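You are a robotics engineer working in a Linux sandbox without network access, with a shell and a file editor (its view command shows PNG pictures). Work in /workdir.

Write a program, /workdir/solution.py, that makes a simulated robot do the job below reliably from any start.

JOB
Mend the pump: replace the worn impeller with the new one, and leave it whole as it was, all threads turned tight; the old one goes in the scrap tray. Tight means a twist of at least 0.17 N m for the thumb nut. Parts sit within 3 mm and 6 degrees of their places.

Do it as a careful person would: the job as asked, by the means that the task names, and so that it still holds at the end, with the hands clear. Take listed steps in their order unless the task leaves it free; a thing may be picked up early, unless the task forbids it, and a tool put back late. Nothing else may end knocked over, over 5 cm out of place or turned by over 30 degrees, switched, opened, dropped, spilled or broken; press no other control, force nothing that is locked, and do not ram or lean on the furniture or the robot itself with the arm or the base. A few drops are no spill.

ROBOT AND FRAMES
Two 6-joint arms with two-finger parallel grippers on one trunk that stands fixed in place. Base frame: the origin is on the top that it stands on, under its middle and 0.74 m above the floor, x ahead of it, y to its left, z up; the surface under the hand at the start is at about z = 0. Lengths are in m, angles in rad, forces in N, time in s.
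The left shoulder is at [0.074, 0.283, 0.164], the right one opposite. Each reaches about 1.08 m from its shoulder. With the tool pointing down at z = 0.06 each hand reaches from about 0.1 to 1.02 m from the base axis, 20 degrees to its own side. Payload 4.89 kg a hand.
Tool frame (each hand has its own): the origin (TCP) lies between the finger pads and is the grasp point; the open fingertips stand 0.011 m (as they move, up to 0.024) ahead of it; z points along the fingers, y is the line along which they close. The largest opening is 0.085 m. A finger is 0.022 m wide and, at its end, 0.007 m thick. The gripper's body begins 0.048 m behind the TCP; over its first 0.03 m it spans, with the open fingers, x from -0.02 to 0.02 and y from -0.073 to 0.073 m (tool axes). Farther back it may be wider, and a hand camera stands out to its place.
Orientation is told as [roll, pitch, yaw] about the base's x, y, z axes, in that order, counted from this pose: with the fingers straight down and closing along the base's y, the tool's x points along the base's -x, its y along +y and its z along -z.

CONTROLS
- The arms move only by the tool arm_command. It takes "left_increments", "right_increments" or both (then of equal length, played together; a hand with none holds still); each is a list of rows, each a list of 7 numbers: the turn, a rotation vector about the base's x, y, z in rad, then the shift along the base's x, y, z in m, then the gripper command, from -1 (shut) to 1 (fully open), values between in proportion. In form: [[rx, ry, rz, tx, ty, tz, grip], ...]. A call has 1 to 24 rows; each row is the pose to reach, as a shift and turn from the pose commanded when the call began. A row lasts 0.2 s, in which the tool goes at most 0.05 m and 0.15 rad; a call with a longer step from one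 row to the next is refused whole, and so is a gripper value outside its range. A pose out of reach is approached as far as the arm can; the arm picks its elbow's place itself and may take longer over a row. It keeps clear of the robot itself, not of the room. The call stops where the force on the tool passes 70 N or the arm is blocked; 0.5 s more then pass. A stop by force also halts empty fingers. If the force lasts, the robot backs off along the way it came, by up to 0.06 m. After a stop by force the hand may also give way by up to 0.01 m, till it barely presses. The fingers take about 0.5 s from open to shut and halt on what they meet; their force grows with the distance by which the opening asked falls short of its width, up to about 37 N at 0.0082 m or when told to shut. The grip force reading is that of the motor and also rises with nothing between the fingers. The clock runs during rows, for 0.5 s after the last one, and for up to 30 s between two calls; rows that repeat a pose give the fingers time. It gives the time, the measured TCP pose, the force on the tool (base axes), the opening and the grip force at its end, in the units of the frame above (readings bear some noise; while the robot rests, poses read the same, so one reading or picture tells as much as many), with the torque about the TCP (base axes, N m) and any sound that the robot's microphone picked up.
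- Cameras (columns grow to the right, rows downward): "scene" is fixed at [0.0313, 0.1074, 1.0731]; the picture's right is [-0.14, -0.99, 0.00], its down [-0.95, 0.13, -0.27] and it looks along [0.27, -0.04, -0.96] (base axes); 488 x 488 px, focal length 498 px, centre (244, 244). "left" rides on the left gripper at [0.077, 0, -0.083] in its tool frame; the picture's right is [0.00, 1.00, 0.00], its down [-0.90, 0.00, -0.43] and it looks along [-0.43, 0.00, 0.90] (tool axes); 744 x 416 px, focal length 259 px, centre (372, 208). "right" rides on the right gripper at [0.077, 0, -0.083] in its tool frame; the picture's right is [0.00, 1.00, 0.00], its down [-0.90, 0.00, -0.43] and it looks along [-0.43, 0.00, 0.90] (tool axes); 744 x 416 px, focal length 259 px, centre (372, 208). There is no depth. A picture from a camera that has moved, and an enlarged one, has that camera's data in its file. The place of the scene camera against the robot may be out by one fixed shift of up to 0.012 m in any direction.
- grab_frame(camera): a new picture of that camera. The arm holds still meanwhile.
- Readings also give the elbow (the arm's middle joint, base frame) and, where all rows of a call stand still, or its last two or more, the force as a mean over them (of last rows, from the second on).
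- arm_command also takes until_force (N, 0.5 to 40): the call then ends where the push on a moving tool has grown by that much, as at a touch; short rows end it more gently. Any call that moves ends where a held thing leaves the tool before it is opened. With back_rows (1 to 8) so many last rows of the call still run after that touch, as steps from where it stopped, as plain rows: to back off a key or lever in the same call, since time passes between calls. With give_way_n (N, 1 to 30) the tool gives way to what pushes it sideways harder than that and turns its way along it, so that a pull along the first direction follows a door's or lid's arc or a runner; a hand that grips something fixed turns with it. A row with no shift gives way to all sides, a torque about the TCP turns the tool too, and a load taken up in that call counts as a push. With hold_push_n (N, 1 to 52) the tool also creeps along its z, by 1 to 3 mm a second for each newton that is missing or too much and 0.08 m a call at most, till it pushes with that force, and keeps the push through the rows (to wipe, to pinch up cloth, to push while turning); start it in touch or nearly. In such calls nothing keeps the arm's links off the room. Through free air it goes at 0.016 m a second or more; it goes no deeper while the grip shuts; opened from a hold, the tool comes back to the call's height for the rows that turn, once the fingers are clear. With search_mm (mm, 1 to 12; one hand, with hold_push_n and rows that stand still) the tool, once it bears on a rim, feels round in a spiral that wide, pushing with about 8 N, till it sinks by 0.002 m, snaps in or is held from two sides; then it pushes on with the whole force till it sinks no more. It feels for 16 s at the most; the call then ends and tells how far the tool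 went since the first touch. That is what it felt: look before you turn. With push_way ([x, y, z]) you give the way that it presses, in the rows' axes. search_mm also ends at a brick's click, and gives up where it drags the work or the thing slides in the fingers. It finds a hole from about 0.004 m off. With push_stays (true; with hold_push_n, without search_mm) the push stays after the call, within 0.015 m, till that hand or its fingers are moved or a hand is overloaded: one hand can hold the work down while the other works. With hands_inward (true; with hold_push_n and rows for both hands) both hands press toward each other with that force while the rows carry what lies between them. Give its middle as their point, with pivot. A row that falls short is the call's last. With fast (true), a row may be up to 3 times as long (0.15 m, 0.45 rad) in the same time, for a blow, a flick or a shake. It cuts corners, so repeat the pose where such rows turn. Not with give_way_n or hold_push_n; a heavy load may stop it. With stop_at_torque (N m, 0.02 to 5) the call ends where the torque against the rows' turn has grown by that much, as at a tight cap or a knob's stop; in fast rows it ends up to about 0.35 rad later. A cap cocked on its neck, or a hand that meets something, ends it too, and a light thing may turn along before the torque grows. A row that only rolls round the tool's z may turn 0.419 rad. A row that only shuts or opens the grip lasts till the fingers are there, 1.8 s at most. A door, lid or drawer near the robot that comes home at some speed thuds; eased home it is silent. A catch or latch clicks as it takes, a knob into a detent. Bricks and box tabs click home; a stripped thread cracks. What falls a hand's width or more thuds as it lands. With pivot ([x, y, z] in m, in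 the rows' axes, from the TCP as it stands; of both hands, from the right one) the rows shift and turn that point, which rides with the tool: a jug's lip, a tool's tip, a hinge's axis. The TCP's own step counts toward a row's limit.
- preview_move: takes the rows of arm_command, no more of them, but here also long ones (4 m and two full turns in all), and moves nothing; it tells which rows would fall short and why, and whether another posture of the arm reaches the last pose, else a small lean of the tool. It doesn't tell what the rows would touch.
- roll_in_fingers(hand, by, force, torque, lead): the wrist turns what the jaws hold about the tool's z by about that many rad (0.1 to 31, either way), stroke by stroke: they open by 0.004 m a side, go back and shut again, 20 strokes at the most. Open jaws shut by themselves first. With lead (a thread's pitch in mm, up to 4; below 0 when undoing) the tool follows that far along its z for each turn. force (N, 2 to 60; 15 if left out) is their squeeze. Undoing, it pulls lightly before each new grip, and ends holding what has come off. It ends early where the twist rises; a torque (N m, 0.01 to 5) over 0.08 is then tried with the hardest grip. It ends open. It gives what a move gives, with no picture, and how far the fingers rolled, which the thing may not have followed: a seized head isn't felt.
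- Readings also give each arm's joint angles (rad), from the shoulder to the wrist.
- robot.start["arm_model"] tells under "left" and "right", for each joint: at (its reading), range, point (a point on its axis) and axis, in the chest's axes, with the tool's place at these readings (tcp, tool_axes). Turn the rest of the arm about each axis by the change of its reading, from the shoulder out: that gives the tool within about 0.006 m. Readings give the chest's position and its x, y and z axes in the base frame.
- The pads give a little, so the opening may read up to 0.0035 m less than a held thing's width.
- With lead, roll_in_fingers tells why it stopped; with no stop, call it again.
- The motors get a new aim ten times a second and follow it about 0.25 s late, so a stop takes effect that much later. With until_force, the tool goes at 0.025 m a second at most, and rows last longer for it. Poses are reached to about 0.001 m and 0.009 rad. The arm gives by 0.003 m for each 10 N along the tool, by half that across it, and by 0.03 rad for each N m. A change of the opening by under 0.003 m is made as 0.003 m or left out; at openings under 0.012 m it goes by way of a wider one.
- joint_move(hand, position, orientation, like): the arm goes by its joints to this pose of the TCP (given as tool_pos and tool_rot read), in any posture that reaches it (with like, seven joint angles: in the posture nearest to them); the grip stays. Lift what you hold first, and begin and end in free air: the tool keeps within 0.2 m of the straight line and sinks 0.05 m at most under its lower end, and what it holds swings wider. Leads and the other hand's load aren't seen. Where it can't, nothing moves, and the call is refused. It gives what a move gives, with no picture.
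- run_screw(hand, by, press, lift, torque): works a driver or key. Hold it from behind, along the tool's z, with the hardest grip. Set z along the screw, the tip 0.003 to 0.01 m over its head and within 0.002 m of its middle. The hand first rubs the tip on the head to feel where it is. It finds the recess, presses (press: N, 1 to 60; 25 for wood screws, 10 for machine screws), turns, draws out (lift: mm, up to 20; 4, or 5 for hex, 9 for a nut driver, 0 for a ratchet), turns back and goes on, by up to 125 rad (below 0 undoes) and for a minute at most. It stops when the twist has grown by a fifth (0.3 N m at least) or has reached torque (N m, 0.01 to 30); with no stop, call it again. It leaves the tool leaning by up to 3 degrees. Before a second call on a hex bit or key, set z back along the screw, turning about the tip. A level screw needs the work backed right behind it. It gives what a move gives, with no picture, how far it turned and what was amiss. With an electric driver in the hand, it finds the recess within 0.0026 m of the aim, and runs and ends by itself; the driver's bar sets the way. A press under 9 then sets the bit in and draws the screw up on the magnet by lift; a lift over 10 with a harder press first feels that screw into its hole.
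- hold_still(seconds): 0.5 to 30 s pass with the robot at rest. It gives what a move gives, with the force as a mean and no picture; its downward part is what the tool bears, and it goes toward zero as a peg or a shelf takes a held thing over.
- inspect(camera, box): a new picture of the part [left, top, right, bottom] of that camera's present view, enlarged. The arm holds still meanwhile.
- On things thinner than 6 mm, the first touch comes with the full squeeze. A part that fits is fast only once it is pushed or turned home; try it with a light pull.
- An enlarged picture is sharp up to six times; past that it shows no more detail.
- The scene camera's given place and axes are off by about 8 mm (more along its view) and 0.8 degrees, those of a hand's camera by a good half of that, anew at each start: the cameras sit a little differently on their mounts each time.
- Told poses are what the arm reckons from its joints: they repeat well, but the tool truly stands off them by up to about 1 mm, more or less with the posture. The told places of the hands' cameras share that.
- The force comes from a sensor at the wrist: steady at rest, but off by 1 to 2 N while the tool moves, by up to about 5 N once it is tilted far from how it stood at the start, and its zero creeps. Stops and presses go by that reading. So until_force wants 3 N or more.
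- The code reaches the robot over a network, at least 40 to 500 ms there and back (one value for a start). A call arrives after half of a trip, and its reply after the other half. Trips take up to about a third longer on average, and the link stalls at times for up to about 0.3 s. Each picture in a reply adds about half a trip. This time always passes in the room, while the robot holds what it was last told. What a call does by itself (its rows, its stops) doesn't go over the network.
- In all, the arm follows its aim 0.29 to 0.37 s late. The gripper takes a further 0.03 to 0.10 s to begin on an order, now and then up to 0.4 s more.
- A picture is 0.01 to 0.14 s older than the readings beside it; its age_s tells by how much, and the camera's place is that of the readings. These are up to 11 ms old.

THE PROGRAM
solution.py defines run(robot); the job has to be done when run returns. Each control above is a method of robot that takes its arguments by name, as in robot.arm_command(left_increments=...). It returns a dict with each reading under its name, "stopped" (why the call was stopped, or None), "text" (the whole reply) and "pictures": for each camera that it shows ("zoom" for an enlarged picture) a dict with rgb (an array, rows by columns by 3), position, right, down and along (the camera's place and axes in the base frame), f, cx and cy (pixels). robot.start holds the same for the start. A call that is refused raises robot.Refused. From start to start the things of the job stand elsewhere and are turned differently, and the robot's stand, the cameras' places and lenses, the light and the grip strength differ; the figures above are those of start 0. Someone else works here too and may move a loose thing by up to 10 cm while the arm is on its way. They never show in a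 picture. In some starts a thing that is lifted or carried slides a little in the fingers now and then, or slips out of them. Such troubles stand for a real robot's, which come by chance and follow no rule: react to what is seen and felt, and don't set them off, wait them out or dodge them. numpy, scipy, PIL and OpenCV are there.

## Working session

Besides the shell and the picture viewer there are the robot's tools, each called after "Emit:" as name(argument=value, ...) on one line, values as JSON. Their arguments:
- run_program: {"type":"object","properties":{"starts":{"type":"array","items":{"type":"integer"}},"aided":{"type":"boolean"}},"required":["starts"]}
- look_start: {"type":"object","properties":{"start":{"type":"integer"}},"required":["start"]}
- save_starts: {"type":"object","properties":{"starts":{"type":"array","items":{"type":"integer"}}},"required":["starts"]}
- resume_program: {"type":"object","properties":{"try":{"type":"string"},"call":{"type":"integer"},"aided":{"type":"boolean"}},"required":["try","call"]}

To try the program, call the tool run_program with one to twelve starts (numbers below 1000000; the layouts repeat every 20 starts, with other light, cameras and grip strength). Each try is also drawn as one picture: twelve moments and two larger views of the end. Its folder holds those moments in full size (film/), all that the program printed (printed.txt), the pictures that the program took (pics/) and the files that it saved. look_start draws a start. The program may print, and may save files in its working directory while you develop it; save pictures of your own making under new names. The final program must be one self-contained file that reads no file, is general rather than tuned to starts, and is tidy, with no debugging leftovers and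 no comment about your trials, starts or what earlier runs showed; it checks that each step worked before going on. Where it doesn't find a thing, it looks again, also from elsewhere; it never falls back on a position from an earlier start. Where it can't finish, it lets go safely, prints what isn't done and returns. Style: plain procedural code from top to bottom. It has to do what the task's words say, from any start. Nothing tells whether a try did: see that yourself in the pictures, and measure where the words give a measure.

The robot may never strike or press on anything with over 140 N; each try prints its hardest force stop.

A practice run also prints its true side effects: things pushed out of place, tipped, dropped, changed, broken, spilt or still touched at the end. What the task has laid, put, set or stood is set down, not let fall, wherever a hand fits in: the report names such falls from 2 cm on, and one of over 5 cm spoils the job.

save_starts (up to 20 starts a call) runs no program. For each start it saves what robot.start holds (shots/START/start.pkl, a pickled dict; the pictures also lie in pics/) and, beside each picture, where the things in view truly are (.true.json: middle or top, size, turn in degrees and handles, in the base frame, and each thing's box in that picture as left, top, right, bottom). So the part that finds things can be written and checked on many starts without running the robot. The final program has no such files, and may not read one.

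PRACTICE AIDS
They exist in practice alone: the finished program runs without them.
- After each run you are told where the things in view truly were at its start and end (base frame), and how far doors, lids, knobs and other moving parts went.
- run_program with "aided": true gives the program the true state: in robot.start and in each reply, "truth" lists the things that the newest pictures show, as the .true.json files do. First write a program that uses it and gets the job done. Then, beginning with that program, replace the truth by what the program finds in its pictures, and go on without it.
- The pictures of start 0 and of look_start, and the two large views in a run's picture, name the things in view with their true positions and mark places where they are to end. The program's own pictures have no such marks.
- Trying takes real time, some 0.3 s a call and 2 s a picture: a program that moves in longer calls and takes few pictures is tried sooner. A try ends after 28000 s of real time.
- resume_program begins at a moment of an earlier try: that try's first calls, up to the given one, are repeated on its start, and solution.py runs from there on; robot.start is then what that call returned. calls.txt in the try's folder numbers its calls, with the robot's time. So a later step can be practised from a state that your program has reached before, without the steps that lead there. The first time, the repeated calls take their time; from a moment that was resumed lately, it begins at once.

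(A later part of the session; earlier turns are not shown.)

```bash
cd /workdir/dev; cat p5_job.py; cat p9_dev.py build.py
```

```text
# ---------------------------------------------------------------- setting parts on the pump

def unload(hand):
    """Ease off till the hand neither presses nor pulls."""
    for _ in range(6):
        if abs(upward_force(hand)) < 2.5:
            break
        shift(hand, upward_force(hand) / 3000 * UP)


def comes_away(hand):
    """Try what is held with a light pull; if it stays fast, go back."""
    before = upward_force(hand)
    shift(hand, 0.003 * UP)
    note("try", before, upward_force(hand), position(hand)[2]) #DEV
    if before - upward_force(hand) < 2.5:
        return True
    shift(hand, -0.003 * UP)
    return False


def line_up(hand, part):
    """Hold a part over the pump's axis, turned as it sat there; the hand's camera shows how it lies in the fingers."""
    for _ in range(2):
        face = position(hand) - (part.hold - part.face) * UP
        sighting = part.read(close_up(hand, face, part.size), face) if part.symmetry else None
        if sighting is not None:
            part.in_hand += wrap(sighting[1] - tool_yaw(hand) - part.in_hand, part.symmetry)
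        yaw = nearest_yaw(hand, state.pump.xy, state.pump.heading - part.in_hand if part.symmetry else tool_yaw(hand))
        if part.symmetry and abs(wrap(state.pump.heading - part.in_hand - yaw)) > 0.001:
            yaw = nearest_yaw(hand, state.pump.xy, state.pump.heading - part.in_hand, np.pi)
        settle(hand, upright(state.pump.xy, position(hand)[2], yaw))
    peek(hand) #DEV


def lower_into_place(hand, part, clearance, slack):
    """Feel a part down onto its seat, searching a little if it bears on something; tell whether it got there."""
    home = part.seat + part.hold
    line_up(hand, part)
    settle(hand, raised(pose_of(hand), home + clearance))
    z = touch_down(hand, home - 0.004)
    note("lower", part.name, position(hand), reading(hand, "wrist_force")) #DEV
    if z > home + slack:
        send(hand, [(STILL, STILL)] * 2, search_mm=4, hold_push_n=8)
        note("searched", position(hand), reading(hand, "wrist_force")) #DEV
    return position(hand)[2] < home + slack


def fit(part, put_on):
    """Take a part and put it on the pump; where that fails, stand it on the mat and take it anew."""
    for _ in range(5):
        hand = take(part)
        if part.square and put_on(hand, part):
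            return hand
        put_aside(hand)
    raise Trouble("the %s did not go into its place" % part.name)


def remove(part):
    if part.place != "aside":
        put_aside(take(part))


# ---------------------------------------------------------------- the strainer

def pinch_poses(hand):
    """Poses for holding the pump down by its spout, leaning out from under the flange; the plainest first."""
    spout = state.pump.heading + np.pi / 2
    out = at(heading(spout), 0.0)
    for swing, tip in product((0.0, 0.35, -0.35, 0.7, -0.7), (0.5, 0.33, 0.7)):
        tool = Rotation.from_rotvec(out * swing) * attitude(spout + np.pi, np.cross(UP, out) * tip)
        yield as_pose(hand, at(state.pump.xy, SPOUT_Z) + 0.061 * out - 0.013 * tool.apply(UP), tool)


def pull_pose(hand, strainer):
    """Round the strainer's knob, with the camera on the side away from the spout."""
    neutral = neutral_yaw(hand, state.pump.xy)
    turn = np.clip(wrap(state.pump.heading + np.pi / 2 - neutral), -2.4, 2.4)
    return upright(state.pump.xy, strainer.seat + strainer.hold, neutral + turn)


def plan_pulls(strainer):
    """Ways to stand for the pull as (puller, poses of both hands, order of arrival), the roomiest and plainest first."""
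    plans = []
    for puller, holder in OTHER.items():
        strain = abs(wrap(state.pump.heading - np.pi / 2 - neutral_yaw(holder, state.pump.xy)))
        for rank, pinch in enumerate(pinch_poses(holder)):
            poses = {puller: pull_pose(puller, strainer), holder: pinch}
            space = min(min(room(holder, way, pump=False), gap(arm_balls(holder, way), arm_balls(puller, poses[puller])))
                        for way in way_in(pinch) + [pinch])
            for first, second in OTHER.items():
                waiting = arm_balls(first, way_in(poses[first])[1] if first == holder else poses[first])
                passing = min(gap(arm_balls(second, way), waiting) for way in arc(second, rest_pose(second), way_in(poses[second])[0], 8))
                cost = 0.0007 * rank + 0.003 * strain - min(space, 0.02) - min(passing, 0.01) + 0.001 * (first == holder)
                if space > 0:
                    plans.append((cost, puller, poses, (first, second)))
    return [plan[1:] for plan in sorted(plans, key=lambda plan: plan[0])]


def take_stations(puller, poses, order):
    """Bring the puller round the knob and the holder to above the spout; tell whether that worked."""
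    pull, pinch = poses[puller], poses[OTHER[puller]]
    for hand in order:
        path = way_in(poses[hand])[:2]
        if not can_go(hand, *path, *([] if hand == puller else [pinch])):
            return False
        jaws(hand, 0.05 if hand == puller else 0.035)
        for way in path:
            move(hand, way)
        if hand == puller:
            move(hand, drawn_back(pull, 0.046))
            if locate(photo(hand), STRAINER_RIM, at(state.pump.xy, RIM_Z), 0.004) is None:
                return False
            settle(hand, drawn_back(pull, 0.03))
            if feel_to(hand, pull[0]) > 0.003:
                return False
    return can_go(OTHER[puller], pinch)


def pull_free(hand, strainer):
    """Grip the knob and pull harder step by step till the snap lets go."""
    jaws(hand, 0.0)
    start = position(hand)[2]
    for _ in range(30):
        if not holds(hand, strainer.width) or upward_force(hand) < -50:
            break
        shift(hand, 0.0015 * UP)
        note("pull", position(hand)[2], upward_force(hand)) #DEV
        if position(hand)[2] > start + 0.004 and upward_force(hand) > -6:
            return True
    unload(hand)
    return False


def hold_and_pull(puller, pinch, strainer):
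    holder = OTHER[puller]
    move(holder, drawn_back(pinch, 0.03))
    done = feel_to(holder, pinch[0], 5) < 0.006 and 0.009 < jaws(holder, 0.0) < 0.019 and pull_free(puller, strainer)
    jaws(holder, 0.035)
    for way in way_in(pinch)[::-1]:
        move(holder, way)
    if can_go(holder, rest_pose(holder)):
        rest(holder)
    return done and holds(puller, strainer.width) and lift(puller, strainer)


def pull_off(strainer):
    """Pull the strainer off with one hand while the other holds the pump down."""
    looker = hands_by_reach(state.pump.xy)[0]
    inspect_pump(looker)
    for attempt in range(12):
        plans = plan_pulls(strainer)
        if not plans:
            break
        puller = plans[attempt % len(plans)][0]
        if attempt or puller != looker:
            inspect_pump(puller)
        plans = [plan for plan in plan_pulls(strainer) if plan[0] == puller] or plans
        puller, poses, order = plans[attempt % len(plans)]
        note("plan", puller, poses[OTHER[puller]], order) #DEV
        if order[0] != puller:
            rest(puller)
        strainer.heading = state.pump.heading
        if take_stations(puller, poses, order) and hold_and_pull(puller, poses[OTHER[puller]], strainer):
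            if not can_go(OTHER[puller], rest_pose(OTHER[puller])):
                clear_hands()
            return puller
        let_go(puller, "pump")
        clear_hands()
    raise Trouble("the strainer did not come off")


def snap_on(hand, strainer):
    """Set the strainer on the pump, press it home and try it with a light pull."""
    measure_pump(hand, read_nuts, NUT_TOP, nearest_yaw(hand, state.pump.xy, state.pump.heading + np.pi / 2, np.pi))
    if not lower_into_place(hand, strainer, 0.058, 0.006):
        return False
    for _ in range(24):
        shift(hand, -0.0015 * UP)
        note("press", position(hand)[2], upward_force(hand), state.reply.get("heard")) #DEV
        if state.reply.get("heard") or upward_force(hand) > 50:
            break
    unload(hand)
    return not comes_away(hand)


def fit_strainer(strainer):
    let_go(fit(strainer, snap_on), "pump")


# ---------------------------------------------------------------- the thumb nuts
# The thread is some 40 rad long. With these strokes a nut leaves it in mid-stroke, while it is held.

STROKE = 5.2
FAST_STROKES = 7
LEAD = 0.001 / (2 * np.pi)
TIGHT = 0.27


def spin(hand, angle, step=0.4):
    """Turn a nut along its thread; tell whether it grew stiff on the way."""
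    stopped = roll(hand, angle, angle * LEAD, step, stop_at_torque=0.08)
    note("spin", angle, position(hand), reading(hand, "wrist_force"), turning_torque(hand), reading(hand, "opening"), (stopped or "")[:60]) #DEV
    return stopped is not None


def reach_for(nut):
    """Bring an open hand to above a nut on its stud."""
    hand = hands_by_reach(state.pump.xy)[0]
    jaws(hand, OPEN)
    measure_pump(hand, read_cover, COVER_Z, neutral_yaw(hand, state.pump.xy) + STROKE / 2)
    nut.xy = stud(nut.side)
    move(hand, upright(nut.xy, 0.225, tool_yaw(hand)))
    return hand


def regrip(hand, nut, turn):
    """Let go of a nut on its stud, see where it is while the wrist winds to that twist, and grip it again."""
    jaws(hand, nut.width + 0.013)
    found = pinpoint(hand, at(nut.xy, nut.foot + nut.face), position(hand)[2], tool_yaw(hand), nut.read, nut.size)
    if found is None:
        raise Trouble("a nut was lost from sight")
    nut.xy, nut.foot = found[0][:2], found[0][2] - nut.face
    yaw = neutral_yaw(hand, nut.xy) + turn
    move(hand, upright(position(hand), position(hand)[2], yaw))
    settle(hand, upright(nut.xy, nut.foot + nut.hold, yaw))
    jaws(hand, 0.0)
    if not holds(hand, nut.width):
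        raise Trouble("a nut was missed")


def unscrew(nut):
    """Turn a nut off its stud. Pressing on it keeps the pump from turning along while it is tight."""
    hand = reach_for(nut)
    for _ in range(FAST_STROKES + 5):
        regrip(hand, nut, -STROKE / 2)
        if nut.strokes == 0:
            shift(hand, -0.012 * UP, step=0.003)
            roll(hand, 0.6, step=0.03)
            unload(hand)
        nut.strokes += 1
        if nut.strokes <= FAST_STROKES:
            spin(hand, STROKE / 2 - twist(hand))
            continue
        for _ in range(8):
            spin(hand, STROKE / 8, step=0.1)
            if comes_away(hand):
                if lift(hand, nut):
                    return hand
                let_go(hand, "pump")
                return None
    raise Trouble("a nut did not come off")


def find_stud(hand, side):
    """Where the tip of a bare stud is; the pump is looked for anew if it is not where it was."""
    yaw = neutral_yaw(hand, stud(side)) + np.pi / 2
    rest(OTHER[hand])
    travel(hand, upright(stud(side) + 0.8 * stand_off(hand) * heading(yaw), 0.0, yaw))
    for _ in range(3):
        found = pinpoint(hand, at(stud(side), STUD_Z), CARRY_Z + 0.04, yaw, round_reader(STUD, 0.005), 0.035)
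        if found is not None and distance(found[0], stud(side)) < 0.004:
            return found[0][:2]
        find_pump(hand, yaw)
        measure_pump(hand, read_cover, COVER_Z, yaw)
    raise Trouble("a stud was not found")


def start_thread(hand, nut):
    """Feel a nut onto its stud, trying a little to each side, and give it a first turn; tell whether the thread took it."""
    tip = find_stud(hand, nut.side)
    yaw = neutral_yaw(hand, tip) + STROKE / 2
    move(hand, upright(tip, position(hand)[2], yaw))
    peek(hand) #DEV
    on_tip = STUD_Z + nut.hold
    for ahead, aside in ((0, 0), (1, 0), (-1, 0), (0, 1), (0, -1), (2, 0), (-2, 0), (1, 1), (-1, -1), (1, -1), (-1, 1)):
        xy = tip + 0.0009 * (ahead * heading(yaw) + aside * heading(yaw + np.pi / 2))
        settle(hand, upright(xy, on_tip + 0.005, yaw))
        z = touch_down(hand, on_tip - 0.011)
        note("stud", ahead, aside, position(hand), reading(hand, "wrist_force")) #DEV
        if z < on_tip - 0.0035:
            for _ in range(3):
                spin(hand, -STROKE / 3, step=0.15)
            if comes_away(hand):
                return False
            state.load[hand], nut.place = None, "pump"
            nut.xy, nut.foot, nut.strokes = xy, nut.seat + 0.005, FAST_STROKES - 1
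            return True
        shift(hand, (on_tip + 0.005 - z) * UP)
    return False


def tighten(hand):
    """Press on the nut, so that the pump stays, and turn it till the torque is reached."""
    shift(hand, -0.012 * UP, step=0.003)
    torques = []
    while len(torques) < 36 and (len(torques) < 3 or np.mean(torques[-3:]) < TIGHT):
        roll(hand, -0.04)
        torques.append(turning_torque(hand))
    note("tight", torques, upward_force(hand)) #DEV
    unload(hand)
    return np.mean(torques[-3:]) >= TIGHT


def fit_nut(nut):
    hand = reach_for(nut) if nut.place == "pump" else fit(nut, start_thread)
    for _ in range(FAST_STROKES + 4):
        regrip(hand, nut, STROKE / 2)
        nut.strokes -= 1
        if nut.strokes > 0:
            stiff = spin(hand, -STROKE)
        else:
            stiff = any(spin(hand, -STROKE / 2, step=0.11) for _ in range(2))
        if stiff:
            regrip(hand, nut, 0.5)
            if nut.foot < nut.seat + 0.0015 and tighten(hand):
                return let_go(hand)
    raise Trouble("a nut did not turn tight")


# ---------------------------------------------------------------- the cover and the impellers

def lift_out(part):
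    """Lift out a part that sits loose on the pump's axis; the jaws close across the line of the studs."""
    hand = hands_by_reach(state.pump.xy)[0]
    if part.name == "worn impeller":
        hand = (choose_grip(at(state.tray.xy, part.hold), 0.0, part.period) or [hand])[0]
    read, level = (read_cover, COVER_Z) if part.name == "cover" else (read_chamber, GASKET_Z)
    jaws(hand, OPEN)
    measure_pump(hand, read, level, nearest_yaw(hand, state.pump.xy, state.pump.heading, np.pi))
    part.heading = state.pump.heading
    yaw = nearest_yaw(hand, state.pump.xy, state.pump.heading, np.pi)
    if grip(hand, part.width, upright(state.pump.xy, part.seat + part.hold, yaw)) and lift(hand, part):
        return hand
    let_go(hand, "pump")
    return None


def scrap(worn):
    """Set the worn impeller down in the tray, and see that it stands there."""
    for _ in range(6):
        hand = take(worn)
        choice = choose_grip(at(state.tray.xy, worn.hold), 0.0, worn.period, [hand])
        if choice is None:
            put_aside(hand)
            continue
        for _ in range(3):
            before = state.tray.xy
            found = find(hand, at(before, 0.008), choice[1], TRAY, 0.09, z=CARRY_Z + worn.hold)
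            if found is None:
                raise Trouble("the tray was not found")
            state.tray.xy = found
            if distance(before, found) < 0.02:
                break
        set_down(hand, standing_pose(hand, worn, at(found, 0.004), choice[1]), "tray")
        if locate(close_up(hand, at(worn.xy, 0.01), 0.05), IN_TRAY, at(worn.xy, 0.01), 0.01) is not None:
            return
    raise Trouble("the worn impeller is not in the tray")


def seat_loosely(hand, part):
    measure_pump(hand, read_chamber, GASKET_Z, nearest_yaw(hand, state.pump.xy, state.pump.heading + np.pi / 2, np.pi))
    return lower_into_place(hand, part, 0.026, 0.003)


def fit_loose_part(part):
    let_go(fit(part, seat_loosely), "pump")


# ---------------------------------------------------------------- the job

def make_part(name, shape, seat, **facts):
    """A part's heights count from its foot, which stands at seat on the pump.

    face is the level that read looks at and hold that of the TCP on its handle, which has that width; underside tells
    where else it can be gripped, as (step from the axis, level, width). It looks the same after a turn by symmetry,
    and can be gripped anew after one by period. Its heading is the pump's while it sits there."""
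    usual = dict(place="pump", xy=np.zeros(2), foot=seat, half=np.vstack(shape)[:, 2].max() / 2, heading=0.0, in_hand=0.0,
                 symmetry=None, period=np.pi / 6, misses=0, doubt=STILL)
    return SimpleNamespace(name=name, shape=shape, seat=seat, **{**usual, **facts})


def make_parts():
    nut = dict(shape=NUT_SHAPE, seat=0.154, tint="gold", size=0.026, pattern=NUT_FACE, read=round_reader(NUT_FACE, 0.008),
               face=0.026, hold=0.040, width=0.0225, underside=(0.0, 0.012, 0.0125), take_off=unscrew, strokes=0)
    impeller = dict(shape=IMPELLER_SHAPE, seat=0.137, size=0.035, read=round_reader(HUB_FACE, 0.008),
                    face=0.024, hold=0.039, width=0.014, underside=(0.0, 0.011, 0.043), take_off=lift_out)
    return [make_part("strainer", STRAINER_SHAPE, 0.131, tint="blue", size=0.075, pattern=STRAINER_RIM, read=read_strainer,
                      face=0.054, hold=0.083, width=0.0295, underside=(0.051, 0.02, 0.003), take_off=pull_off,
                      symmetry=np.pi / 12),
            make_part("nut", side=1, **nut),
            make_part("nut", side=-1, **nut),
            make_part("cover", COVER_SHAPE, 0.150, tint="black", size=0.056, pattern=COVER_PLATE, read=read_cover,
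                      face=0.002, hold=0.030, width=0.028, underside=(0.0, 0.012, 0.056), take_off=lift_out,
                      symmetry=np.pi, period=np.pi),
            make_part("worn impeller", tint="olive", pattern=WORN_DISC, **impeller),
            make_part("new impeller", tint="orange", pattern=IMPELLER_DISC, place="astray", **impeller)]


def begin(robot):
    state.robot, state.reply, state.luck = robot, robot.start, np.random.default_rng(0)
    state.grip, state.load, state.parts = dict.fromkeys(SIDE, 1.0), dict.fromkeys(SIDE), make_parts()
    state.strainer = state.parts[0]
    state.mount = {camera: mount_of(camera, picture) for camera, picture in robot.start["pictures"].items()}
    state.gain = dict.fromkeys(state.mount, np.ones(3, np.float32))


def find_things(new):
    pump, tray, new.xy = survey()
    state.pump = SimpleNamespace(xy=pump, heading=0.0)
    state.tray = SimpleNamespace(name="tray", xy=tray)


def calibrate_cameras(*nuts):
    for hand in hands_by_reach(state.pump.xy)[::-1]:
        calibrate(hand)
    for nut in nuts:
        nut.xy = stud(nut.side)


def stand_back():
    """After a mishap: let go, put down what is carried, and bring the hands to rest."""
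    for hand in sorted(SIDE, key=lambda hand: state.load[hand] is not None):
        if state.load[hand]:
            put_aside(hand)
        elif position(hand)[2] < TRAVEL_Z - 0.01 or state.grip[hand] == -1:
            let_go(hand)
    clear_hands()


def give_up():
    """Lower what is still held till it touches, let go and bring the hands to rest."""
    for hand in SIDE:
        if state.load[hand]:
            while position(hand)[2] > 0.03 and not shift(hand, -0.06 * UP, step=0.003, until_force=4):
                pass
            let_go(hand)
    stand_back()


def run(robot):
    begin(robot)
    strainer, first_nut, second_nut, cover, worn, new = state.parts
    steps = [("find the things", find_things, new),
             ("take off the strainer", remove, strainer),
             ("measure the pump", calibrate_cameras, first_nut, second_nut),
             ("undo the first nut", remove, first_nut),
             ("undo the second nut", remove, second_nut),
             ("lift off the cover", remove, cover),
             ("put the worn impeller in the scrap tray", scrap, worn),
             ("fit the new impeller", fit_loose_part, new),
             ("put the cover back", fit_loose_part, cover),
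             ("tighten the second nut", fit_nut, second_nut),
             ("tighten the first nut", fit_nut, first_nut),
             ("snap the strainer on", fit_strainer, strainer),
             ("clear the hands", clear_hands)]
    steps = resume(steps) #DEV
    for count, (_, step, *things) in enumerate(steps):
        stage(steps, count) #DEV
        for attempt in range(5):
            try:
                if attempt:
                    stand_back()
                step(*things)
                break
            except (Trouble, robot.Refused) as trouble:
                traceback.print_exc(file=sys.stdout) #DEV
                print("Trouble: %s." % trouble)
        else:
            print("Not done: %s." % "; ".join(name for name, *_ in steps[count:]))
            try:
                give_up()
            except (Trouble, robot.Refused) as trouble:
                print("The hands could not be cleared: %s." % trouble)
            return
    print("The pump is mended.")


import pickle, sys, traceback, base64, copy
np.set_printoptions(precision=4, suppress=True, linewidth=250)
DEV = SimpleNamespace(verbose=False, calls=0, pics=[], notes=[], stages={}, truth={}, last={}, parts=None)
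RESUME = None
STOP = None
NAMES = {id(v): k for k, v in list(globals().items()) if isinstance(v, tuple) and k.isupper()}


def fmt(a):
    if isinstance(a, (float, np.floating)): return "%.4g" % a
    if isinstance(a, tuple) and id(a) in NAMES: return NAMES[id(a)]
    if isinstance(a, (tuple, list)): return "(" + " ".join(map(fmt, a)) + ")"
    return str(a)


def note(*a):
    print("%4d %6.1f" % (DEV.calls, state.reply["time_s"]), *map(fmt, a))


class Spy:
    def __init__(self, robot):
        self.r, self.start, self.Refused = robot, robot.start, robot.Refused

    def __getattr__(self, name):
        def call(**kw):
            DEV.calls += 1
            reply = getattr(self.r, name)(**kw)
            if name in ("grab_frame", "inspect"):
                DEV.pics.append(dict(call=DEV.calls, camera=kw["camera"], zoom=name == "inspect", truth=reply.get("truth"),
                                     where=[f.name for f in traceback.extract_stack()[:-1]][-6:],
                                     read={k: v for k, v in state.reply.items() if k not in ("pictures", "text", "truth")},
                                     mount=state.mount[kw["camera"]], gain=state.gain[kw["camera"]]))
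                seen = {}
                for x in reply.get("truth") or []:
                    seen.setdefault(x["name"], []).append((x.get("centre", x.get("top")), x.get("yaw"), x.get("tilt")))
                for k, v in seen.items():
                    old = DEV.last.setdefault(k, [])
                    for w in v:
                        if not any(np.abs(np.subtract(w[0], o[0])).max() < 0.0025 and abs((w[2] or 0) - (o[2] or 0)) < 2 for o in old[-3:]) and w[0][2] < 0.19:
                            old.append(w); note("      TRUE", k, *w)
            elif name == "preview_move":
                if "would fall short" in reply["text"]: note("preview", reply["text"][:170])
            else:
                if DEV.verbose:
                    for h in SIDE:
                        if h + "_increments" in kw:
                            note("   call", h, len(kw[h + "_increments"]), np.array(reply[h + "_tool_pos"]), np.array(reply[h + "_wrist_force"]), np.array(reply[h + "_torque"]), reply[h + "_opening"], (reply["stopped"] or "")[:70], [f.name for f in traceback.extract_stack()[:-2]][-3:])
                if reply.get("heard"): note("HEARD", reply["heard"])
                if reply["stopped"] and "as much as was asked" not in reply["stopped"]: note("STOPPED", reply["stopped"][:200])
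            return reply
        return call


def peek(hand):
    part = state.load[hand]
    close_up(hand, position(hand) + (part.hold - part.face) * orientation(hand).apply(UP), part.size)
    DEV.pics[-1]["part"] = part.name
    names = {"nut": "thumb nut", "cover": "pump cover", "strainer": "pump strainer"}
    T = [x for x in DEV.pics[-1]["truth"] or [] if x["name"] == names.get(part.name, part.name)]
    if T:
        x = min(T, key=lambda x: np.linalg.norm(x["centre"] - position(hand)))
        note("HELD", part.name, np.round(orientation(hand).inv().apply(x["centre"] - position(hand)) * 1000, 1), "tilt", x["tilt"],
             "yaw", round(np.degrees(wrap(np.radians(x["yaw"]) - tool_yaw(hand))), 1), reading(hand, "opening"))


def plain(x):
    return {k: v for k, v in vars(x).items() if k not in ("read", "pattern", "take_off", "shape")}


def stage(steps, count):
    note("=====", steps[count][0])
    DEV.stages[steps[count][0]] = (DEV.calls, pickle.dumps(dict(
        state={k: v for k, v in vars(state).items() if k not in ("robot", "reply", "parts", "strainer", "load", "scores")},
        parts=[plain(p) for p in state.parts])))
    pickle.dump(dict(pics=DEV.pics, stages=DEV.stages), open("log.pkl", "wb"))
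    if STOP and steps[count][0].startswith(STOP): raise SystemExit


def resume(steps):
    if RESUME is None: return steps
    name, DEV.calls, blob = RESUME
    saved = pickle.loads(base64.b64decode(blob))
    vars(state).update(saved["state"])
    for p, v in zip(state.parts, saved["parts"]): vars(p).update(v)
    return steps[[s[0] for s in steps].index(name):]


plain_run = run


def run(robot):
    OUT, sys.stdout = sys.stdout, open("notes.txt", "w", buffering=1)
    DEV.t0 = __import__("time").time()
    try:
        plain_run(Spy(robot))
    except SystemExit:
        pass
    except Exception:
        traceback.print_exc(file=sys.stdout)
    finally:
        pickle.dump(dict(pics=DEV.pics, stages=DEV.stages), open("log.pkl", "wb"))
        print("END", DEV.calls, state.reply["time_s"], int(__import__("time").time() - DEV.t0))
        sys.stdout.close()
        sys.stdout = sys.__stdout__ if OUT is None else OUT
        print("".join([l for l in open("notes.txt") if l.startswith(("Trouble", "Not done", "The pump", "END", "The hands")) or "Error" in l])[:500])
import sys,pickle,base64,re
P=['p1_motion.py','p2_vision.py','p3_parts.py','p3b_lying.py','p4_handling.py','p5_job.py']
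s=''.join(open('/workdir/dev/'+p).read().rstrip('\n')+'\n\n\n' for p in P).rstrip('\n')+'\n'
a=dict(x.split('=',1) for x in sys.argv[1:] if '=' in x)
if 'final' in sys.argv:
    s=''.join(l for l in s.splitlines(True) if not l.rstrip().endswith('#DEV'))
else:
    s+=open('/workdir/dev/p9_dev.py').read()
    if 'stop' in a: s=s.replace('STOP = None','STOP = %r'%a['stop'])
    if 'resume' in a:
        st=pickle.load(open('/workdir/runs/%s/log.pkl'%a['resume'],'rb'))['stages']
        k=[k for k in st if k.startswith(a['at'])][0]
        s=s.replace('RESUME = None','RESUME = %r'%((k,st[k][0],base64.b64encode(st[k][1]).decode()),)); print('resume call',st[k][0])
    if 'extra' in a: s+=open('/workdir/dev/'+a['extra']).read()
open('/workdir/solution.py','w').write(s); compile(s,'solution.py','exec'); print(len(s.splitlines()),'lines')
```

```bash
cd /workdir/runs; for k in 0 19 1; do echo "=== $k"; grep -n "=====\|^Trouble\|HEARD\|STOPPED\|END" 025_start$k/notes.txt | grep -v "click" | cut -c1-220 | head -60; done
```

```text
=== 0
1:   0    0.0 ===== find the things
9:  31   50.8 ===== take off the strainer
36:  99  164.1 HEARD pop
40: 120  199.5 ===== measure the pump
89: 192  308.4 ===== undo the first nut
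149:Trouble: a nut was lost from sight.
195: 404  638.6 ===== undo the second nut
244: 566  889.8 ===== lift off the cover
255: 604  955.1 ===== put the worn impeller in the scrap tray
274: 647 1022.2 ===== fit the new impeller
289: 708 1137.9 ===== put the cover back
308: 761 1233.1 STOPPED stopped in row 2 (right hand): it sank and bears again, or is held from two sides; the commanded pose is now the measured one
310: 763 1240.5 ===== tighten the second nut
355: 913 1485.2 STOPPED stopped in row 12 (right hand): the torque grew by the amount asked; the commanded pose is now the measured one
361: 945 1531.7 ===== tighten the first nut
406:1097 1786.9 STOPPED stopped in row 12 (right hand): the torque grew by the amount asked; the commanded pose is now the measured one
412:1127 1831.1 ===== snap the strainer on
478:Trouble: the pump could not be measured.
545:Trouble: the pump could not be measured.
612:Trouble: the pump could not be measured.
651:1636 2781.4 STOPPED stopped in row 8 (left hand): the held thing left the tool; the commanded pose is now the measured one
675:Trouble: the strainer slipped out of the fingers.
757:Trouble: the pump could not be measured.
759:END 1844 3179.1 3996
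=== 19
1:   0    0.0 ===== find the things
9:  31   41.3 ===== take off the strainer
37:  97  132.5 HEARD pop
42: 118  161.5 ===== measure the pump
90: 190  248.2 ===== undo the first nut
143: 349  456.2 HEARD thud
144: 349  456.2 STOPPED stopped in row 6 (right hand): the held thing left the tool; the commanded pose is now the measured one
163:Trouble: the nut slipped out of the fingers.
172: 411  549.4 ===== undo the second nut
219: 576  757.6 ===== lift off the cover
229: 609  806.5 ===== put the worn impeller in the scrap tray
251: 663  887.8 ===== fit the new impeller
287: 775 1042.2 ===== put the cover back
307: 825 1137.1 ===== tighten the second nut
386:1112 1527.1 STOPPED stopped in row 12 (right hand): the torque grew by the amount asked; the commanded pose is now the measured one
392:1145 1567.6 ===== tighten the first nut
482:1527 2077.4 STOPPED stopped in row 11 (right hand): the torque grew by the amount asked; the commanded pose is now the measured one
488:1560 2116.0 ===== snap the strainer on
554:Trouble: the pump could not be measured.
580:1764 2460.5 STOPPED stopped in row 22 (left hand): the held thing left the tool; the commanded pose is now the measured one
604:Trouble: the strainer slipped out of the fingers.
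636:1878 2659.3 STOPPED stopped in row 11 (left hand): the held thing left the tool; the commanded pose is now the measured one
660:Trouble: the strainer slipped out of the fingers.
734:Trouble: the pump could not be measured.
775:2205 3203.3 STOPPED stopped in row 18 (left hand): the held thing left the tool; the commanded pose is now the measured one
799:Trouble: the strainer slipped out of the fingers.
801:END 2211 3216.2 4088
=== 1
1:   0    0.0 ===== find the things
9:  31   40.7 ===== take off the strainer
28:  77  102.5 HEARD pop
32:  98  131.5 ===== measure the pump
81: 171  216.6 ===== undo the first nut
127: 332  422.5 ===== undo the second nut
175: 489  617.2 ===== lift off the cover
186: 522  662.6 ===== put the worn impeller in the scrap tray
204: 564  717.5 ===== fit the new impeller
241: 680  869.5 ===== put the cover back
262: 732  938.9 ===== tighten the second nut
306: 880 1140.4 STOPPED stopped in row 11 (left hand): the torque grew by the amount asked; the commanded pose is now the measured one
312: 908 1173.0 ===== tighten the first nut
362:1083 1400.7 STOPPED stopped in row 12 (left hand): the torque grew by the amount asked; the commanded pose is now the measured one
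368:1116 1438.1 ===== snap the strainer on
434:Trouble: the pump could not be measured.
472:1346 1784.3 STOPPED stopped in row 7 (left hand): the held thing left the tool; the commanded pose is now the measured one
502:Trouble: the strainer slipped out of the fingers.
563:1539 2060.6 HEARD snap
566:1545 2068.2 ===== clear the hands
568:END 1549 2073.9 2636
```

```bash
cd /workdir/runs; for k in 2 ; do echo "=== $k"; grep -n "=====\|^Trouble\|HEARD\|STOPPED\|END\|Not done" 025_start$k/notes.txt | grep -v "click" | cut -c1-220 | head -50; done; ls 025_start2; du -sh . ; df -h /workdir
```

```text
=== 2
1:   0    0.0 ===== find the things
9:  31   39.9 ===== take off the strainer
36: 100  128.8 HEARD pop
41: 121  156.2 ===== measure the pump
90: 193  237.3 ===== undo the first nut
136: 357  436.0 ===== undo the second nut
184: 512  621.8 ===== lift off the cover
195: 547  666.5 ===== put the worn impeller in the scrap tray
217: 590  716.0 ===== fit the new impeller
266:Trouble: the right hand fell short of [0.084 0.13  0.38 ].
298:Trouble: the right hand fell short of [0.084 0.13  0.38 ].
320: 760  941.8 ===== put the cover back
349:Trouble: the right hand fell short of [0.084 0.131 0.38 ].
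379:Trouble: the right hand fell short of [0.084 0.131 0.38 ].
409:Trouble: the right hand fell short of [0.084 0.131 0.38 ].
439:Trouble: the right hand fell short of [0.084 0.131 0.38 ].
469:Trouble: the right hand fell short of [0.084 0.131 0.38 ].
470:Not done: put the cover back; tighten the second nut; tighten the first nut; snap the strainer on; clear the hands.
calls.txt
film
film.png
log.pkl
notes.txt
pics
printed.txt
solution.py
3.6G	.
Filesystem      Size  Used Avail Use% Mounted on
/dev/vda        252G  5.2G   76G   7% /
```

```bash
cd /workdir/runs; sed -n '217,349p' 025_start2/notes.txt | grep -v '^    \|^  File' | cut -c1-240; sed -n '469,500p' 025_start2/notes.txt | cut -c1-200; sed -n '755,790p' 025_start2/calls.txt | cut -c1-250
```

```text
 590  716.0 ===== fit the new impeller
 604  732.6 likely new impeller 0.8517 [0.27  0.345 0.014]
 611  744.7 preview left hand would fall short: row 3, 4, 5, 6 (row 3: the arm would meet the robot's body; short by 0.008 m and 0.14 rad; no clear posture reaches the last pose from here; i
 612  744.7 preview left hand would fall short: row 16, 17, 18 (row 16: the arm would meet the robot's body; short by 0.049 m and 0.0 rad; no clear posture reaches the last pose from here; i
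 619  755.3 shape new impeller (0.9383 -0.94) [0.2679 0.3436 0.0088] [ 0.0565 -0.0349  0.9978]
 620  755.3 preview left hand would fall short: row 18 (row 18: the arm would meet the robot's body; short by 0.045 m and 0.0 rad; no clear posture reaches the last pose from here; it does w
 621  755.3 preview left hand would fall short: row 18 (row 18: the arm would meet the robot's body; short by 0.036 m and 0.0 rad; no clear posture reaches the last pose from here; it does w
 622  755.3 preview left hand would fall short: row 18 (row 18: the arm would meet the robot's body; short by 0.008 m and 0.0 rad; no clear posture reaches the last pose from here; it does w
 623  755.3 preview left hand would fall short: row 18 (row 18: the arm would meet the robot's body; short by 0.008 m and 0.0 rad; no clear posture reaches the last pose from here; it does w
 624  755.3 preview left hand would fall short: row 18 (row 18: the arm would meet the robot's body; short by 0.008 m and 0.0 rad; no clear posture reaches the last pose from here; it does w
 625  755.3 preview left hand would fall short: row 18 (row 18: the arm would meet the robot's body; short by 0.008 m and 0.0 rad; no clear posture reaches the last pose from here; it does w
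 626  755.3 preview left hand would fall short: row 18 (row 18: the arm would meet the robot's body; short by 0.008 m and 0.0 rad; no clear posture reaches the last pose from here; it does w
 627  755.3 preview left hand would fall short: row 18 (row 18: the arm would meet the robot's body; short by 0.008 m and 0.0 rad; no clear posture reaches the last pose from here; it does w
 628  755.3 preview left hand would fall short: row 18 (row 18: the arm would meet the robot's body; short by 0.008 m and 0.0 rad; no clear posture reaches the last pose from here; it does w
 629  755.3 preview left hand would fall short: row 18 (row 18: the arm would meet the robot's body; short by 0.008 m and 0.0 rad; no clear posture reaches the last pose from here; it does w
 630  755.3 preview left hand would fall short: row 18 (row 18: the arm would meet the robot's body; short by 0.008 m and 0.0 rad; no clear posture reaches the last pose from here; it does w
 631  755.3 preview left hand would fall short: row 18 (row 18: the arm would meet the robot's body; short by 0.008 m and 0.0 rad; no clear posture reaches the last pose from here; it does w
 634  766.1 preview right hand would fall short: row 17, 18 (row 17: the arm would meet the other arm; short by 0.052 m and 0.0 rad; no clear posture reaches the last pose from here; it does
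 635  766.1 preview right hand would fall short: row 18 (row 18: the arm would meet the other arm; short by 0.043 m and 0.0 rad; no clear posture reaches the last pose from here; it does wit
 636  766.1 preview right hand would fall short: row 12, 13, 14, 15, 16, 17, 18 (row 12: joint 6 at its end (1 is at the shoulder); short by 0.019 m and 0.035 rad; no clear posture reaches t
 637  766.1 preview right hand would fall short: row 17, 18 (row 17: the arm would meet the other arm; short by 0.045 m and 0.0 rad; no clear posture reaches the last pose from here; it does
 638  766.1 preview right hand would fall short: row 16, 17, 18 (row 16: the arm would meet the other arm; short by 0.027 m and 0.0 rad; no clear posture reaches the last pose from here; it 
 639  766.1 preview right hand would fall short: row 16, 17, 18 (row 16: the arm would meet the other arm; short by 0.024 m and 0.0 rad; no clear posture reaches the last pose from here; it 
 640  766.1 preview right hand would fall short: row 18 (row 18: the arm would meet the other arm; short by 0.047 m and 0.0 rad; another posture of the arm reaches the last pose)
 641  766.1 preview right hand would fall short: row 17, 18 (row 17: the arm would meet the other arm; short by 0.047 m and 0.0 rad; no clear posture reaches the last pose from here; it does
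 642  766.1 gather new impeller right ([0.2686 0.3432 0.0477] 2.73 [ 0.  0. -0.]) True 0
 657  790.5 grip [0.2692 0.3435 0.0484] 0.0129
Traceback (most recent call last):
<run_path>.Trouble: the right hand fell short of [0.084 0.13  0.38 ]
Trouble: the right hand fell short of [0.084 0.13  0.38 ].
 661  796.5 preview right hand would fall short: row 7, 8, 9, 10, 11, 12, 13, 14, 15, 16, 17, 18 (row 7: the arm would meet the other arm; short by 0.066 m and 0.436 rad; another posture of 
 667  803.5 locate BARE_MAT 1 [ 0.4788 -0.3628  0.    ]
 671  809.5 down new impeller [ 0.4806 -0.3607  0.0392]
 682  819.8       TRUE new impeller (0.482 -0.361 0.012) -94 0
 682  819.8 locate IMPELLER_DISC 0.9228 [ 0.483  -0.3589  0.024 ]
 685  822.3 locate HUB_FACE 0.7582 [ 0.4818 -0.3603  0.024 ]
 689  825.9 locate HUB_FACE 0.8452 [ 0.482  -0.3621  0.024 ]
 689  825.9 pinpoint [ 0.4819 -0.3612  0.0224] [0. 0.]
 696  839.7 grip [ 0.482  -0.3613  0.0388] 0.0135
Traceback (most recent call last):
<run_path>.Trouble: the right hand fell short of [0.084 0.13  0.38 ]
Trouble: the right hand fell short of [0.084 0.13  0.38 ].
 704  854.6 locate BARE_MAT 1 [ 0.0772 -0.1428  0.    ]
 708  860.9 down new impeller [ 0.08   -0.1398  0.0385]
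 719  878.5       TRUE new impeller (0.08 -0.14 0.012) 120 0
 719  878.5 locate IMPELLER_DISC 0.915 [ 0.0821 -0.1424  0.024 ]
 722  881.0 locate HUB_FACE 0.8404 [ 0.0809 -0.141   0.024 ]
 726  884.6 locate HUB_FACE 0.6849 [ 0.0799 -0.1396  0.024 ]
 726  884.6 pinpoint [ 0.0804 -0.1403  0.0226] [0. 0.]
 736  901.3 grip [ 0.0802 -0.1402  0.0393] 0.0132
 743  915.1 locate GASKET 0.5659 [0.1431 0.089  0.15  ]
 743  915.1 locate POST 0.297 [0.1635 0.1177 0.15  ]
 743  915.1 locate POST 0.2902 [0.1228 0.0601 0.15  ]
 747  924.2 locate GASKET 0.4941 [0.1429 0.0888 0.15  ]
 747  924.2 locate POST 0.2451 [0.1634 0.118  0.15  ]
 747  924.2 locate POST 0.2698 [0.1222 0.0602 0.15  ]
 750  929.9 locate GASKET 0.5274 [0.1429 0.0888 0.15  ]
 750  929.9 locate POST 0.2441 [0.1634 0.1179 0.15  ]
 750  929.9 locate POST 0.2772 [0.1222 0.0602 0.15  ]
 750  929.9 pinpoint [0.143  0.0889 0.15  ] [54.7469 54.5655 54.415 ]
 750  929.9 pump [0.143  0.0889] -125.4
 756  935.0 HELD new impeller [ 0.2 -0.4 27.6] tilt 0 yaw -17.8 0.0132
 758  939.3 lower new impeller [0.1433 0.0887 0.1746] (-0.1 -1.1 0.6)
 760  941.8 ===== put the cover back
 767  951.5       TRUE new impeller (0.143 0.089 0.149) 34 0
 767  951.5 locate COVER_PLATE 0.9067 [ 0.5206 -0.2208  0.002 ]
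 770  954.2 cover 0.7122 [ 0.5196 -0.2209  0.002 ] 54.66
 774  958.1 cover 0.7138 [ 0.5207 -0.2195  0.002 ] 54.7
 774  958.1 pinpoint [ 0.5201 -0.2202  0.0036] [54.6553 54.6959]
 784  975.3 grip [ 0.5201 -0.2208  0.0305] 0.0281
Traceback (most recent call last):
<run_path>.Trouble: the right hand fell short of [0.084 0.131 0.38 ]
Trouble: the right hand fell short of [0.084 0.131 0.38 ].
Trouble: the right hand fell short of [0.084 0.131 0.38 ].
Not done: put the cover back; tighten the second nut; tighten the first nut; snap the strainer on; clear the hands.
755 935.0 s arm_command
756 935.1 s inspect
757 936.2 s arm_command
758 939.3 s arm_command
759 940.5 s arm_command
760 941.8 s arm_command
761 941.9 s preview_move
762 943.3 s arm_command
763 943.4 s preview_move
764 944.9 s arm_command
765 950.5 s arm_command
766 951.5 s arm_command
767 951.6 s inspect
768 951.9 s preview_move
769 954.2 s arm_command
770 954.4 s inspect
771 954.8 s preview_move
772 957.1 s arm_command
773 958.1 s arm_command
774 958.2 s inspect
775 959.9 s arm_command
776 965.4 s arm_command
777 966.5 s arm_command
778 967.5 s arm_command
779 968.4 s arm_command
780 969.4 s arm_command
781 972.1 s arm_command
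782 973.1 s arm_command
783 974.0 s arm_command
784 975.3 s arm_command
785 977.8 s arm_command
786 980.2 s arm_command
787 985.8 s arm_command
788 988.7 s arm_command
789 989.0 s preview_move
790 989.1 s preview_move
```

```bash
cd /workdir/runs; sed -n '89,175p' 025_start0/notes.txt | cut -c1-220; sed -n '412,478p' 025_start0/notes.txt | cut -c1-200
```

```text
 192  308.4 ===== undo the first nut
 198  324.3 locate FLANGE 0.8723 [0.2066 0.0651 0.129 ]
 201  327.5 cover 0.4437 [0.2069 0.0631 0.152 ] 65.07
 205  333.0 cover 0.4921 [0.2076 0.0644 0.152 ] 65.93
 205  333.0 pinpoint [0.2072 0.0638 0.1531] [65.0748 65.9265]
 205  333.0 pump [0.2072 0.0638] -114.5
 210  338.7 locate NUT_FACE 1.842 [0.1933 0.031  0.18  ]
 214  343.8 locate NUT_FACE 1.996 [0.1935 0.0306 0.18  ]
 214  343.8 pinpoint [0.1934 0.0308 0.18  ] [0. 0.]
 225  368.6 spin 4.603 [0.1943 0.0306 0.187 ] (-0.8 -2.9 1) -0.01 0.0221 
 229  371.9 locate NUT_FACE 2.167 [0.1924 0.0296 0.18  ]
 233  377.1       TRUE roof cooler pump (0.218 0.044 0.09) -108 11
 233  377.1       TRUE pump cover (0.219 0.033 0.165) -108 11
 233  377.1       TRUE thumb nut (0.231 0.066 0.178) -108 11
 233  377.1       TRUE thumb nut (0.209 -0.002 0.169) -175 11
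 233  377.1       TRUE worn impeller (0.219 0.034 0.155) -108 11
 233  377.1 locate NUT_FACE 0.2512 [0.1988 0.0348 0.18  ]
 237  381.5       TRUE roof cooler pump (0.223 0.039 0.091) -105 16
 237  381.5       TRUE pump cover (0.23 0.025 0.166) -105 16
 237  381.5       TRUE thumb nut (0.241 0.058 0.179) -105 16
 237  381.5       TRUE thumb nut (0.223 -0.011 0.168) -117 16
 237  381.5 locate NUT_FACE 0.1979 [0.2002 0.022  0.18  ]
 241  390.3       TRUE roof cooler pump (0.221 0.054 0.089) -51 10
 241  390.3       TRUE pump cover (0.213 0.063 0.165) -50 10
 241  390.3       TRUE thumb nut (0.19 0.091 0.167) -50 10
 241  390.3       TRUE thumb nut (0.235 0.037 0.179) -163 10
 241  390.3 locate NUT_FACE 0.2078 [0.1966 0.037  0.18  ]
 245  395.8       TRUE roof cooler pump (0.228 0.048 0.084) -62 2
 245  395.8       TRUE pump cover (0.225 0.046 0.16) -61 2
 245  395.8       TRUE thumb nut (0.208 0.078 0.168) -61 2
 245  395.8       TRUE thumb nut (0.241 0.015 0.169) -174 2
 245  395.8       TRUE worn impeller (0.224 0.047 0.15) -61 2
 245  395.8 locate NUT_FACE 0.07474 [0.2006 0.0362 0.18  ]
 249  401.1       TRUE pump cover (0.221 0.048 0.16) -62 2
 249  401.1       TRUE thumb nut (0.204 0.08 0.167) -62 2
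 249  401.1       TRUE thumb nut (0.237 0.016 0.17) -175 2
 249  401.1       TRUE worn impeller (0.221 0.048 0.15) -61 2
 249  401.1 locate NUT_FACE 0.1876 [0.19   0.0396 0.18  ]
 253  405.7       TRUE roof cooler pump (0.227 0.045 0.084) -62 1
 253  405.7       TRUE pump cover (0.223 0.041 0.16) -62 1
 253  405.7       TRUE thumb nut (0.206 0.073 0.168) -62 1
 253  405.7       TRUE thumb nut (0.239 0.009 0.168) -175 1
 253  405.7       TRUE worn impeller (0.222 0.041 0.15) -61 1
 253  405.7 locate NUT_FACE 0.3662 [0.2022 0.022  0.18  ]
 257  410.9 locate NUT_FACE 0.03326 [0.202  0.0276 0.18  ]
Traceback (most recent call last):
  File "solution.py", line 1705, in run
    step(*things)
    ~~~~^^^^^^^^^
  File "solution.py", line 1302, in remove
    put_aside(take(part))
              ~~~~^^^^^^
  File "solution.py", line 1236, in take
    hand = {"pump": part.take_off, "aside": pick_up}.get(part.place, gather)(part)
  File "solution.py", line 1477, in unscrew
    regrip(hand, nut, -STROKE / 2)
    ~~~~~~^^^^^^^^^^^^^^^^^^^^^^^^
  File "solution.py", line 1463, in regrip
    raise Trouble("a nut was lost from sight")
<run_path>.Trouble: a nut was lost from sight
Trouble: a nut was lost from sight.
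 268  434.9 locate FLANGE 0.7982 [0.2176 0.0444 0.129 ]
 269  434.9 locate FLANGE 0.7882 [0.2178 0.0444 0.129 ]
 272  438.3 locate FLANGE 0.7812 [0.2184 0.0428 0.129 ]
 275  441.6 cover 0.3749 [0.22   0.0429 0.152 ] 117.9
 279  447.3 cover 0.467 [0.2207 0.0433 0.152 ] 118.3
 279  447.3 pinpoint [0.2203 0.0431 0.1527] [117.9026 118.2614]
 279  447.3 pump [0.2203 0.0431] -61.92
 284  453.1 locate NUT_FACE 1.748 [0.2369 0.0115 0.18  ]
 288  458.3 locate NUT_FACE 2.021 [0.2365 0.0109 0.18  ]
 288  458.3 pinpoint [0.2367 0.0112 0.1805] [0. 0.]
 293  471.2 spin 5.199 [0.2367 0.0109 0.1955] (0.3 0.6 1) -0.01 0.0224 
 297  474.5 locate NUT_FACE 2.227 [0.2363 0.0108 0.1805]
 301  479.8 locate NUT_FACE 2.048 [0.2373 0.0114 0.1805]
 301  479.8 pinpoint [0.2368 0.0111 0.1811] [0. 0.]
 309  496.4 spin 5.196 [0.237  0.0109 0.196 ] (0.5 -0.2 0.2) -0.03 0.0224 
 313  499.7 locate NUT_FACE 2.254 [0.2362 0.0105 0.1811]
 317  504.9 locate NUT_FACE 2.043 [0.2376 0.0111 0.1811]
 317  504.9 pinpoint [0.2369 0.0109 0.1819] [0. 0.]
 322  516.1 spin 5.201 [0.237  0.0107 0.197 ] (0.5 0.1 0.3) 0 0.0224 
 326  519.3 locate NUT_FACE 2.274 [0.2365 0.0105 0.1819]
 330  524.4 locate NUT_FACE 1.965 [0.2375 0.0109 0.1819]
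 330  524.4 pinpoint [0.237  0.0107 0.1825] [0. 0.]
 335  535.7 spin 5.204 [0.2374 0.0111 0.1976] (2.6 -0.1 0) 0 0.0224 
 339  539.0 locate NUT_FACE 2.254 [0.2364 0.0107 0.1825]
 343  544.2 locate NUT_FACE 2.01 [0.2376 0.0113 0.1825]
 343  544.2 pinpoint [0.237  0.011  0.1833] [0. 0.]
1127 1831.1 ===== snap the strainer on
1134 1845.0 locate STRAINER_RIM 0.7984 [0.3808 0.1599 0.054 ]
1137 1849.0 locate STRAINER_RIM 0.7757 [0.38   0.1599 0.054 ]
1141 1854.7 locate STRAINER_RIM 0.7626 [0.3802 0.1595 0.054 ]
1141 1854.7 pinpoint [0.3801 0.1597 0.0537] [7.278  7.2988]
1152 1877.7 grip [0.3801 0.1598 0.0832] 0.0301
1159 1889.9 locate NUT_FACE 1.373 [0.2041 0.0761 0.18  ]
1159 1889.9 locate NUT_FACE 0.4044 [0.2331 0.0169 0.18  ]
1163 1898.4 locate NUT_FACE 1.356 [0.2045 0.0765 0.18  ]
1163 1898.4 locate NUT_FACE 0.372 [0.2339 0.0167 0.18  ]
1167 1909.9 locate NUT_FACE 0.3804 [0.2333 0.0161 0.18  ]
1170 1917.0 locate NUT_FACE 1.381 [0.2041 0.0763 0.18  ]
1170 1917.0 locate NUT_FACE 0.3626 [0.2379 0.0165 0.18  ]
1173 1923.5 locate NUT_FACE 0.8369 [0.2037 0.0755 0.18  ]
1177 1931.9 locate NUT_FACE 1.515 [0.2043 0.0763 0.18  ]
1177 1931.9 locate NUT_FACE 0.6293 [0.2353 0.0117 0.18  ]
1180 1937.7 locate NUT_FACE 1.174 [0.2049 0.0763 0.18  ]
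1180 1937.7 locate NUT_FACE 0.3587 [0.2337 0.0161 0.18  ]
1184 1946.4 locate NUT_FACE 1.507 [0.2047 0.0759 0.18  ]
1184 1946.4 locate NUT_FACE 0.3497 [0.2279 0.0241 0.18  ]
1189 1952.5 locate FLANGE 0.8809 [0.2205 0.0447 0.129 ]
1192 1955.5 locate NUT_FACE 1.272 [0.2043 0.0757 0.18  ]
1192 1955.5 locate NUT_FACE 0.4122 [0.2335 0.0169 0.18  ]
1196 1964.2 locate NUT_FACE 1.291 [0.2041 0.0763 0.18  ]
1196 1964.2 locate NUT_FACE 0.3708 [0.2339 0.0169 0.18  ]
1200 1975.0 locate NUT_FACE 0.3951 [0.2333 0.0163 0.18  ]
1203 1982.3 locate NUT_FACE 1.568 [0.2045 0.0763 0.18  ]
1203 1982.3 locate NUT_FACE 0.4051 [0.2365 0.0171 0.18  ]
1206 1988.5 locate NUT_FACE 0.8215 [0.2047 0.0749 0.18  ]
1210 1997.2 locate NUT_FACE 1.605 [0.2045 0.0763 0.18  ]
1210 1997.2 locate NUT_FACE 0.6796 [0.2365 0.0125 0.18  ]
1213 2002.4 locate NUT_FACE 1.053 [0.2047 0.0763 0.18  ]
1213 2002.4 locate NUT_FACE 0.3749 [0.2337 0.0163 0.18  ]
1217 2011.1 locate NUT_FACE 1.44 [0.2047 0.0761 0.18  ]
1217 2011.1 locate NUT_FACE 0.3583 [0.2285 0.0251 0.18  ]
1222 2017.1 locate FLANGE 0.8844 [0.2207 0.0439 0.129 ]
1225 2020.4 locate NUT_FACE 1.361 [0.2043 0.0759 0.18  ]
1225 2020.4 locate NUT_FACE 0.4094 [0.2335 0.0171 0.18  ]
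1229 2029.0 locate NUT_FACE 1.318 [0.2043 0.0767 0.18  ]
1229 2029.0 locate NUT_FACE 0.3782 [0.2337 0.0169 0.18  ]
1233 2039.8 locate NUT_FACE 0.3842 [0.2335 0.0163 0.18  ]
1236 2047.1 locate NUT_FACE 1.509 [0.2045 0.0761 0.18  ]
1236 2047.1 locate NUT_FACE 0.3549 [0.2375 0.0191 0.18  ]
1239 2053.1 locate NUT_FACE 0.8053 [0.2037 0.0755 0.18  ]
1243 2061.5 locate NUT_FACE 1.564 [0.2043 0.0761 0.18  ]
1243 2061.5 locate NUT_FACE 0.4986 [0.2361 0.0123 0.18  ]
1246 2066.6 locate NUT_FACE 1.017 [0.2047 0.0761 0.18  ]
1246 2066.6 locate NUT_FACE 0.3649 [0.2339 0.0163 0.18  ]
1250 2075.3 locate NUT_FACE 1.464 [0.2041 0.0763 0.18  ]
1250 2075.3 locate NUT_FACE 0.3482 [0.2275 0.0243 0.18  ]
Traceback (most recent call last):
  File "solution.py", line 1705, in run
    step(*things)
    ~~~~^^^^^^^^^
  File "solution.py", line 1429, in fit_strainer
    let_go(fit(strainer, snap_on), "pump")
           ~~~^^^^^^^^^^^^^^^^^^^
  File "solution.py", line 1294, in fit
    if part.square and put_on(hand, part):
                       ~~~~~~^^^^^^^^^^^^
  File "solution.py", line 1416, in snap_on
    measure_pump(hand, read_nuts, NUT_TOP, nearest_yaw(hand, state.pump.xy, state.pump.heading + np.pi / 2, np.pi))
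    ~~~~~~~~~~~~^^^^^^^^^^^^^^^^^^^^^^^^^^^^^^^^^^^^^^^^^^^^^^^^^^^^^^^^^^^^^^^^^^^^^^^^^^^^^^^^^^^^^^^^^^^^^^^^^^^
  File "solution.py", line 900, in measure_pump
    raise Trouble("the pump could not be measured")
<run_path>.Trouble: the pump could not be measured
Trouble: the pump could not be measured.
```

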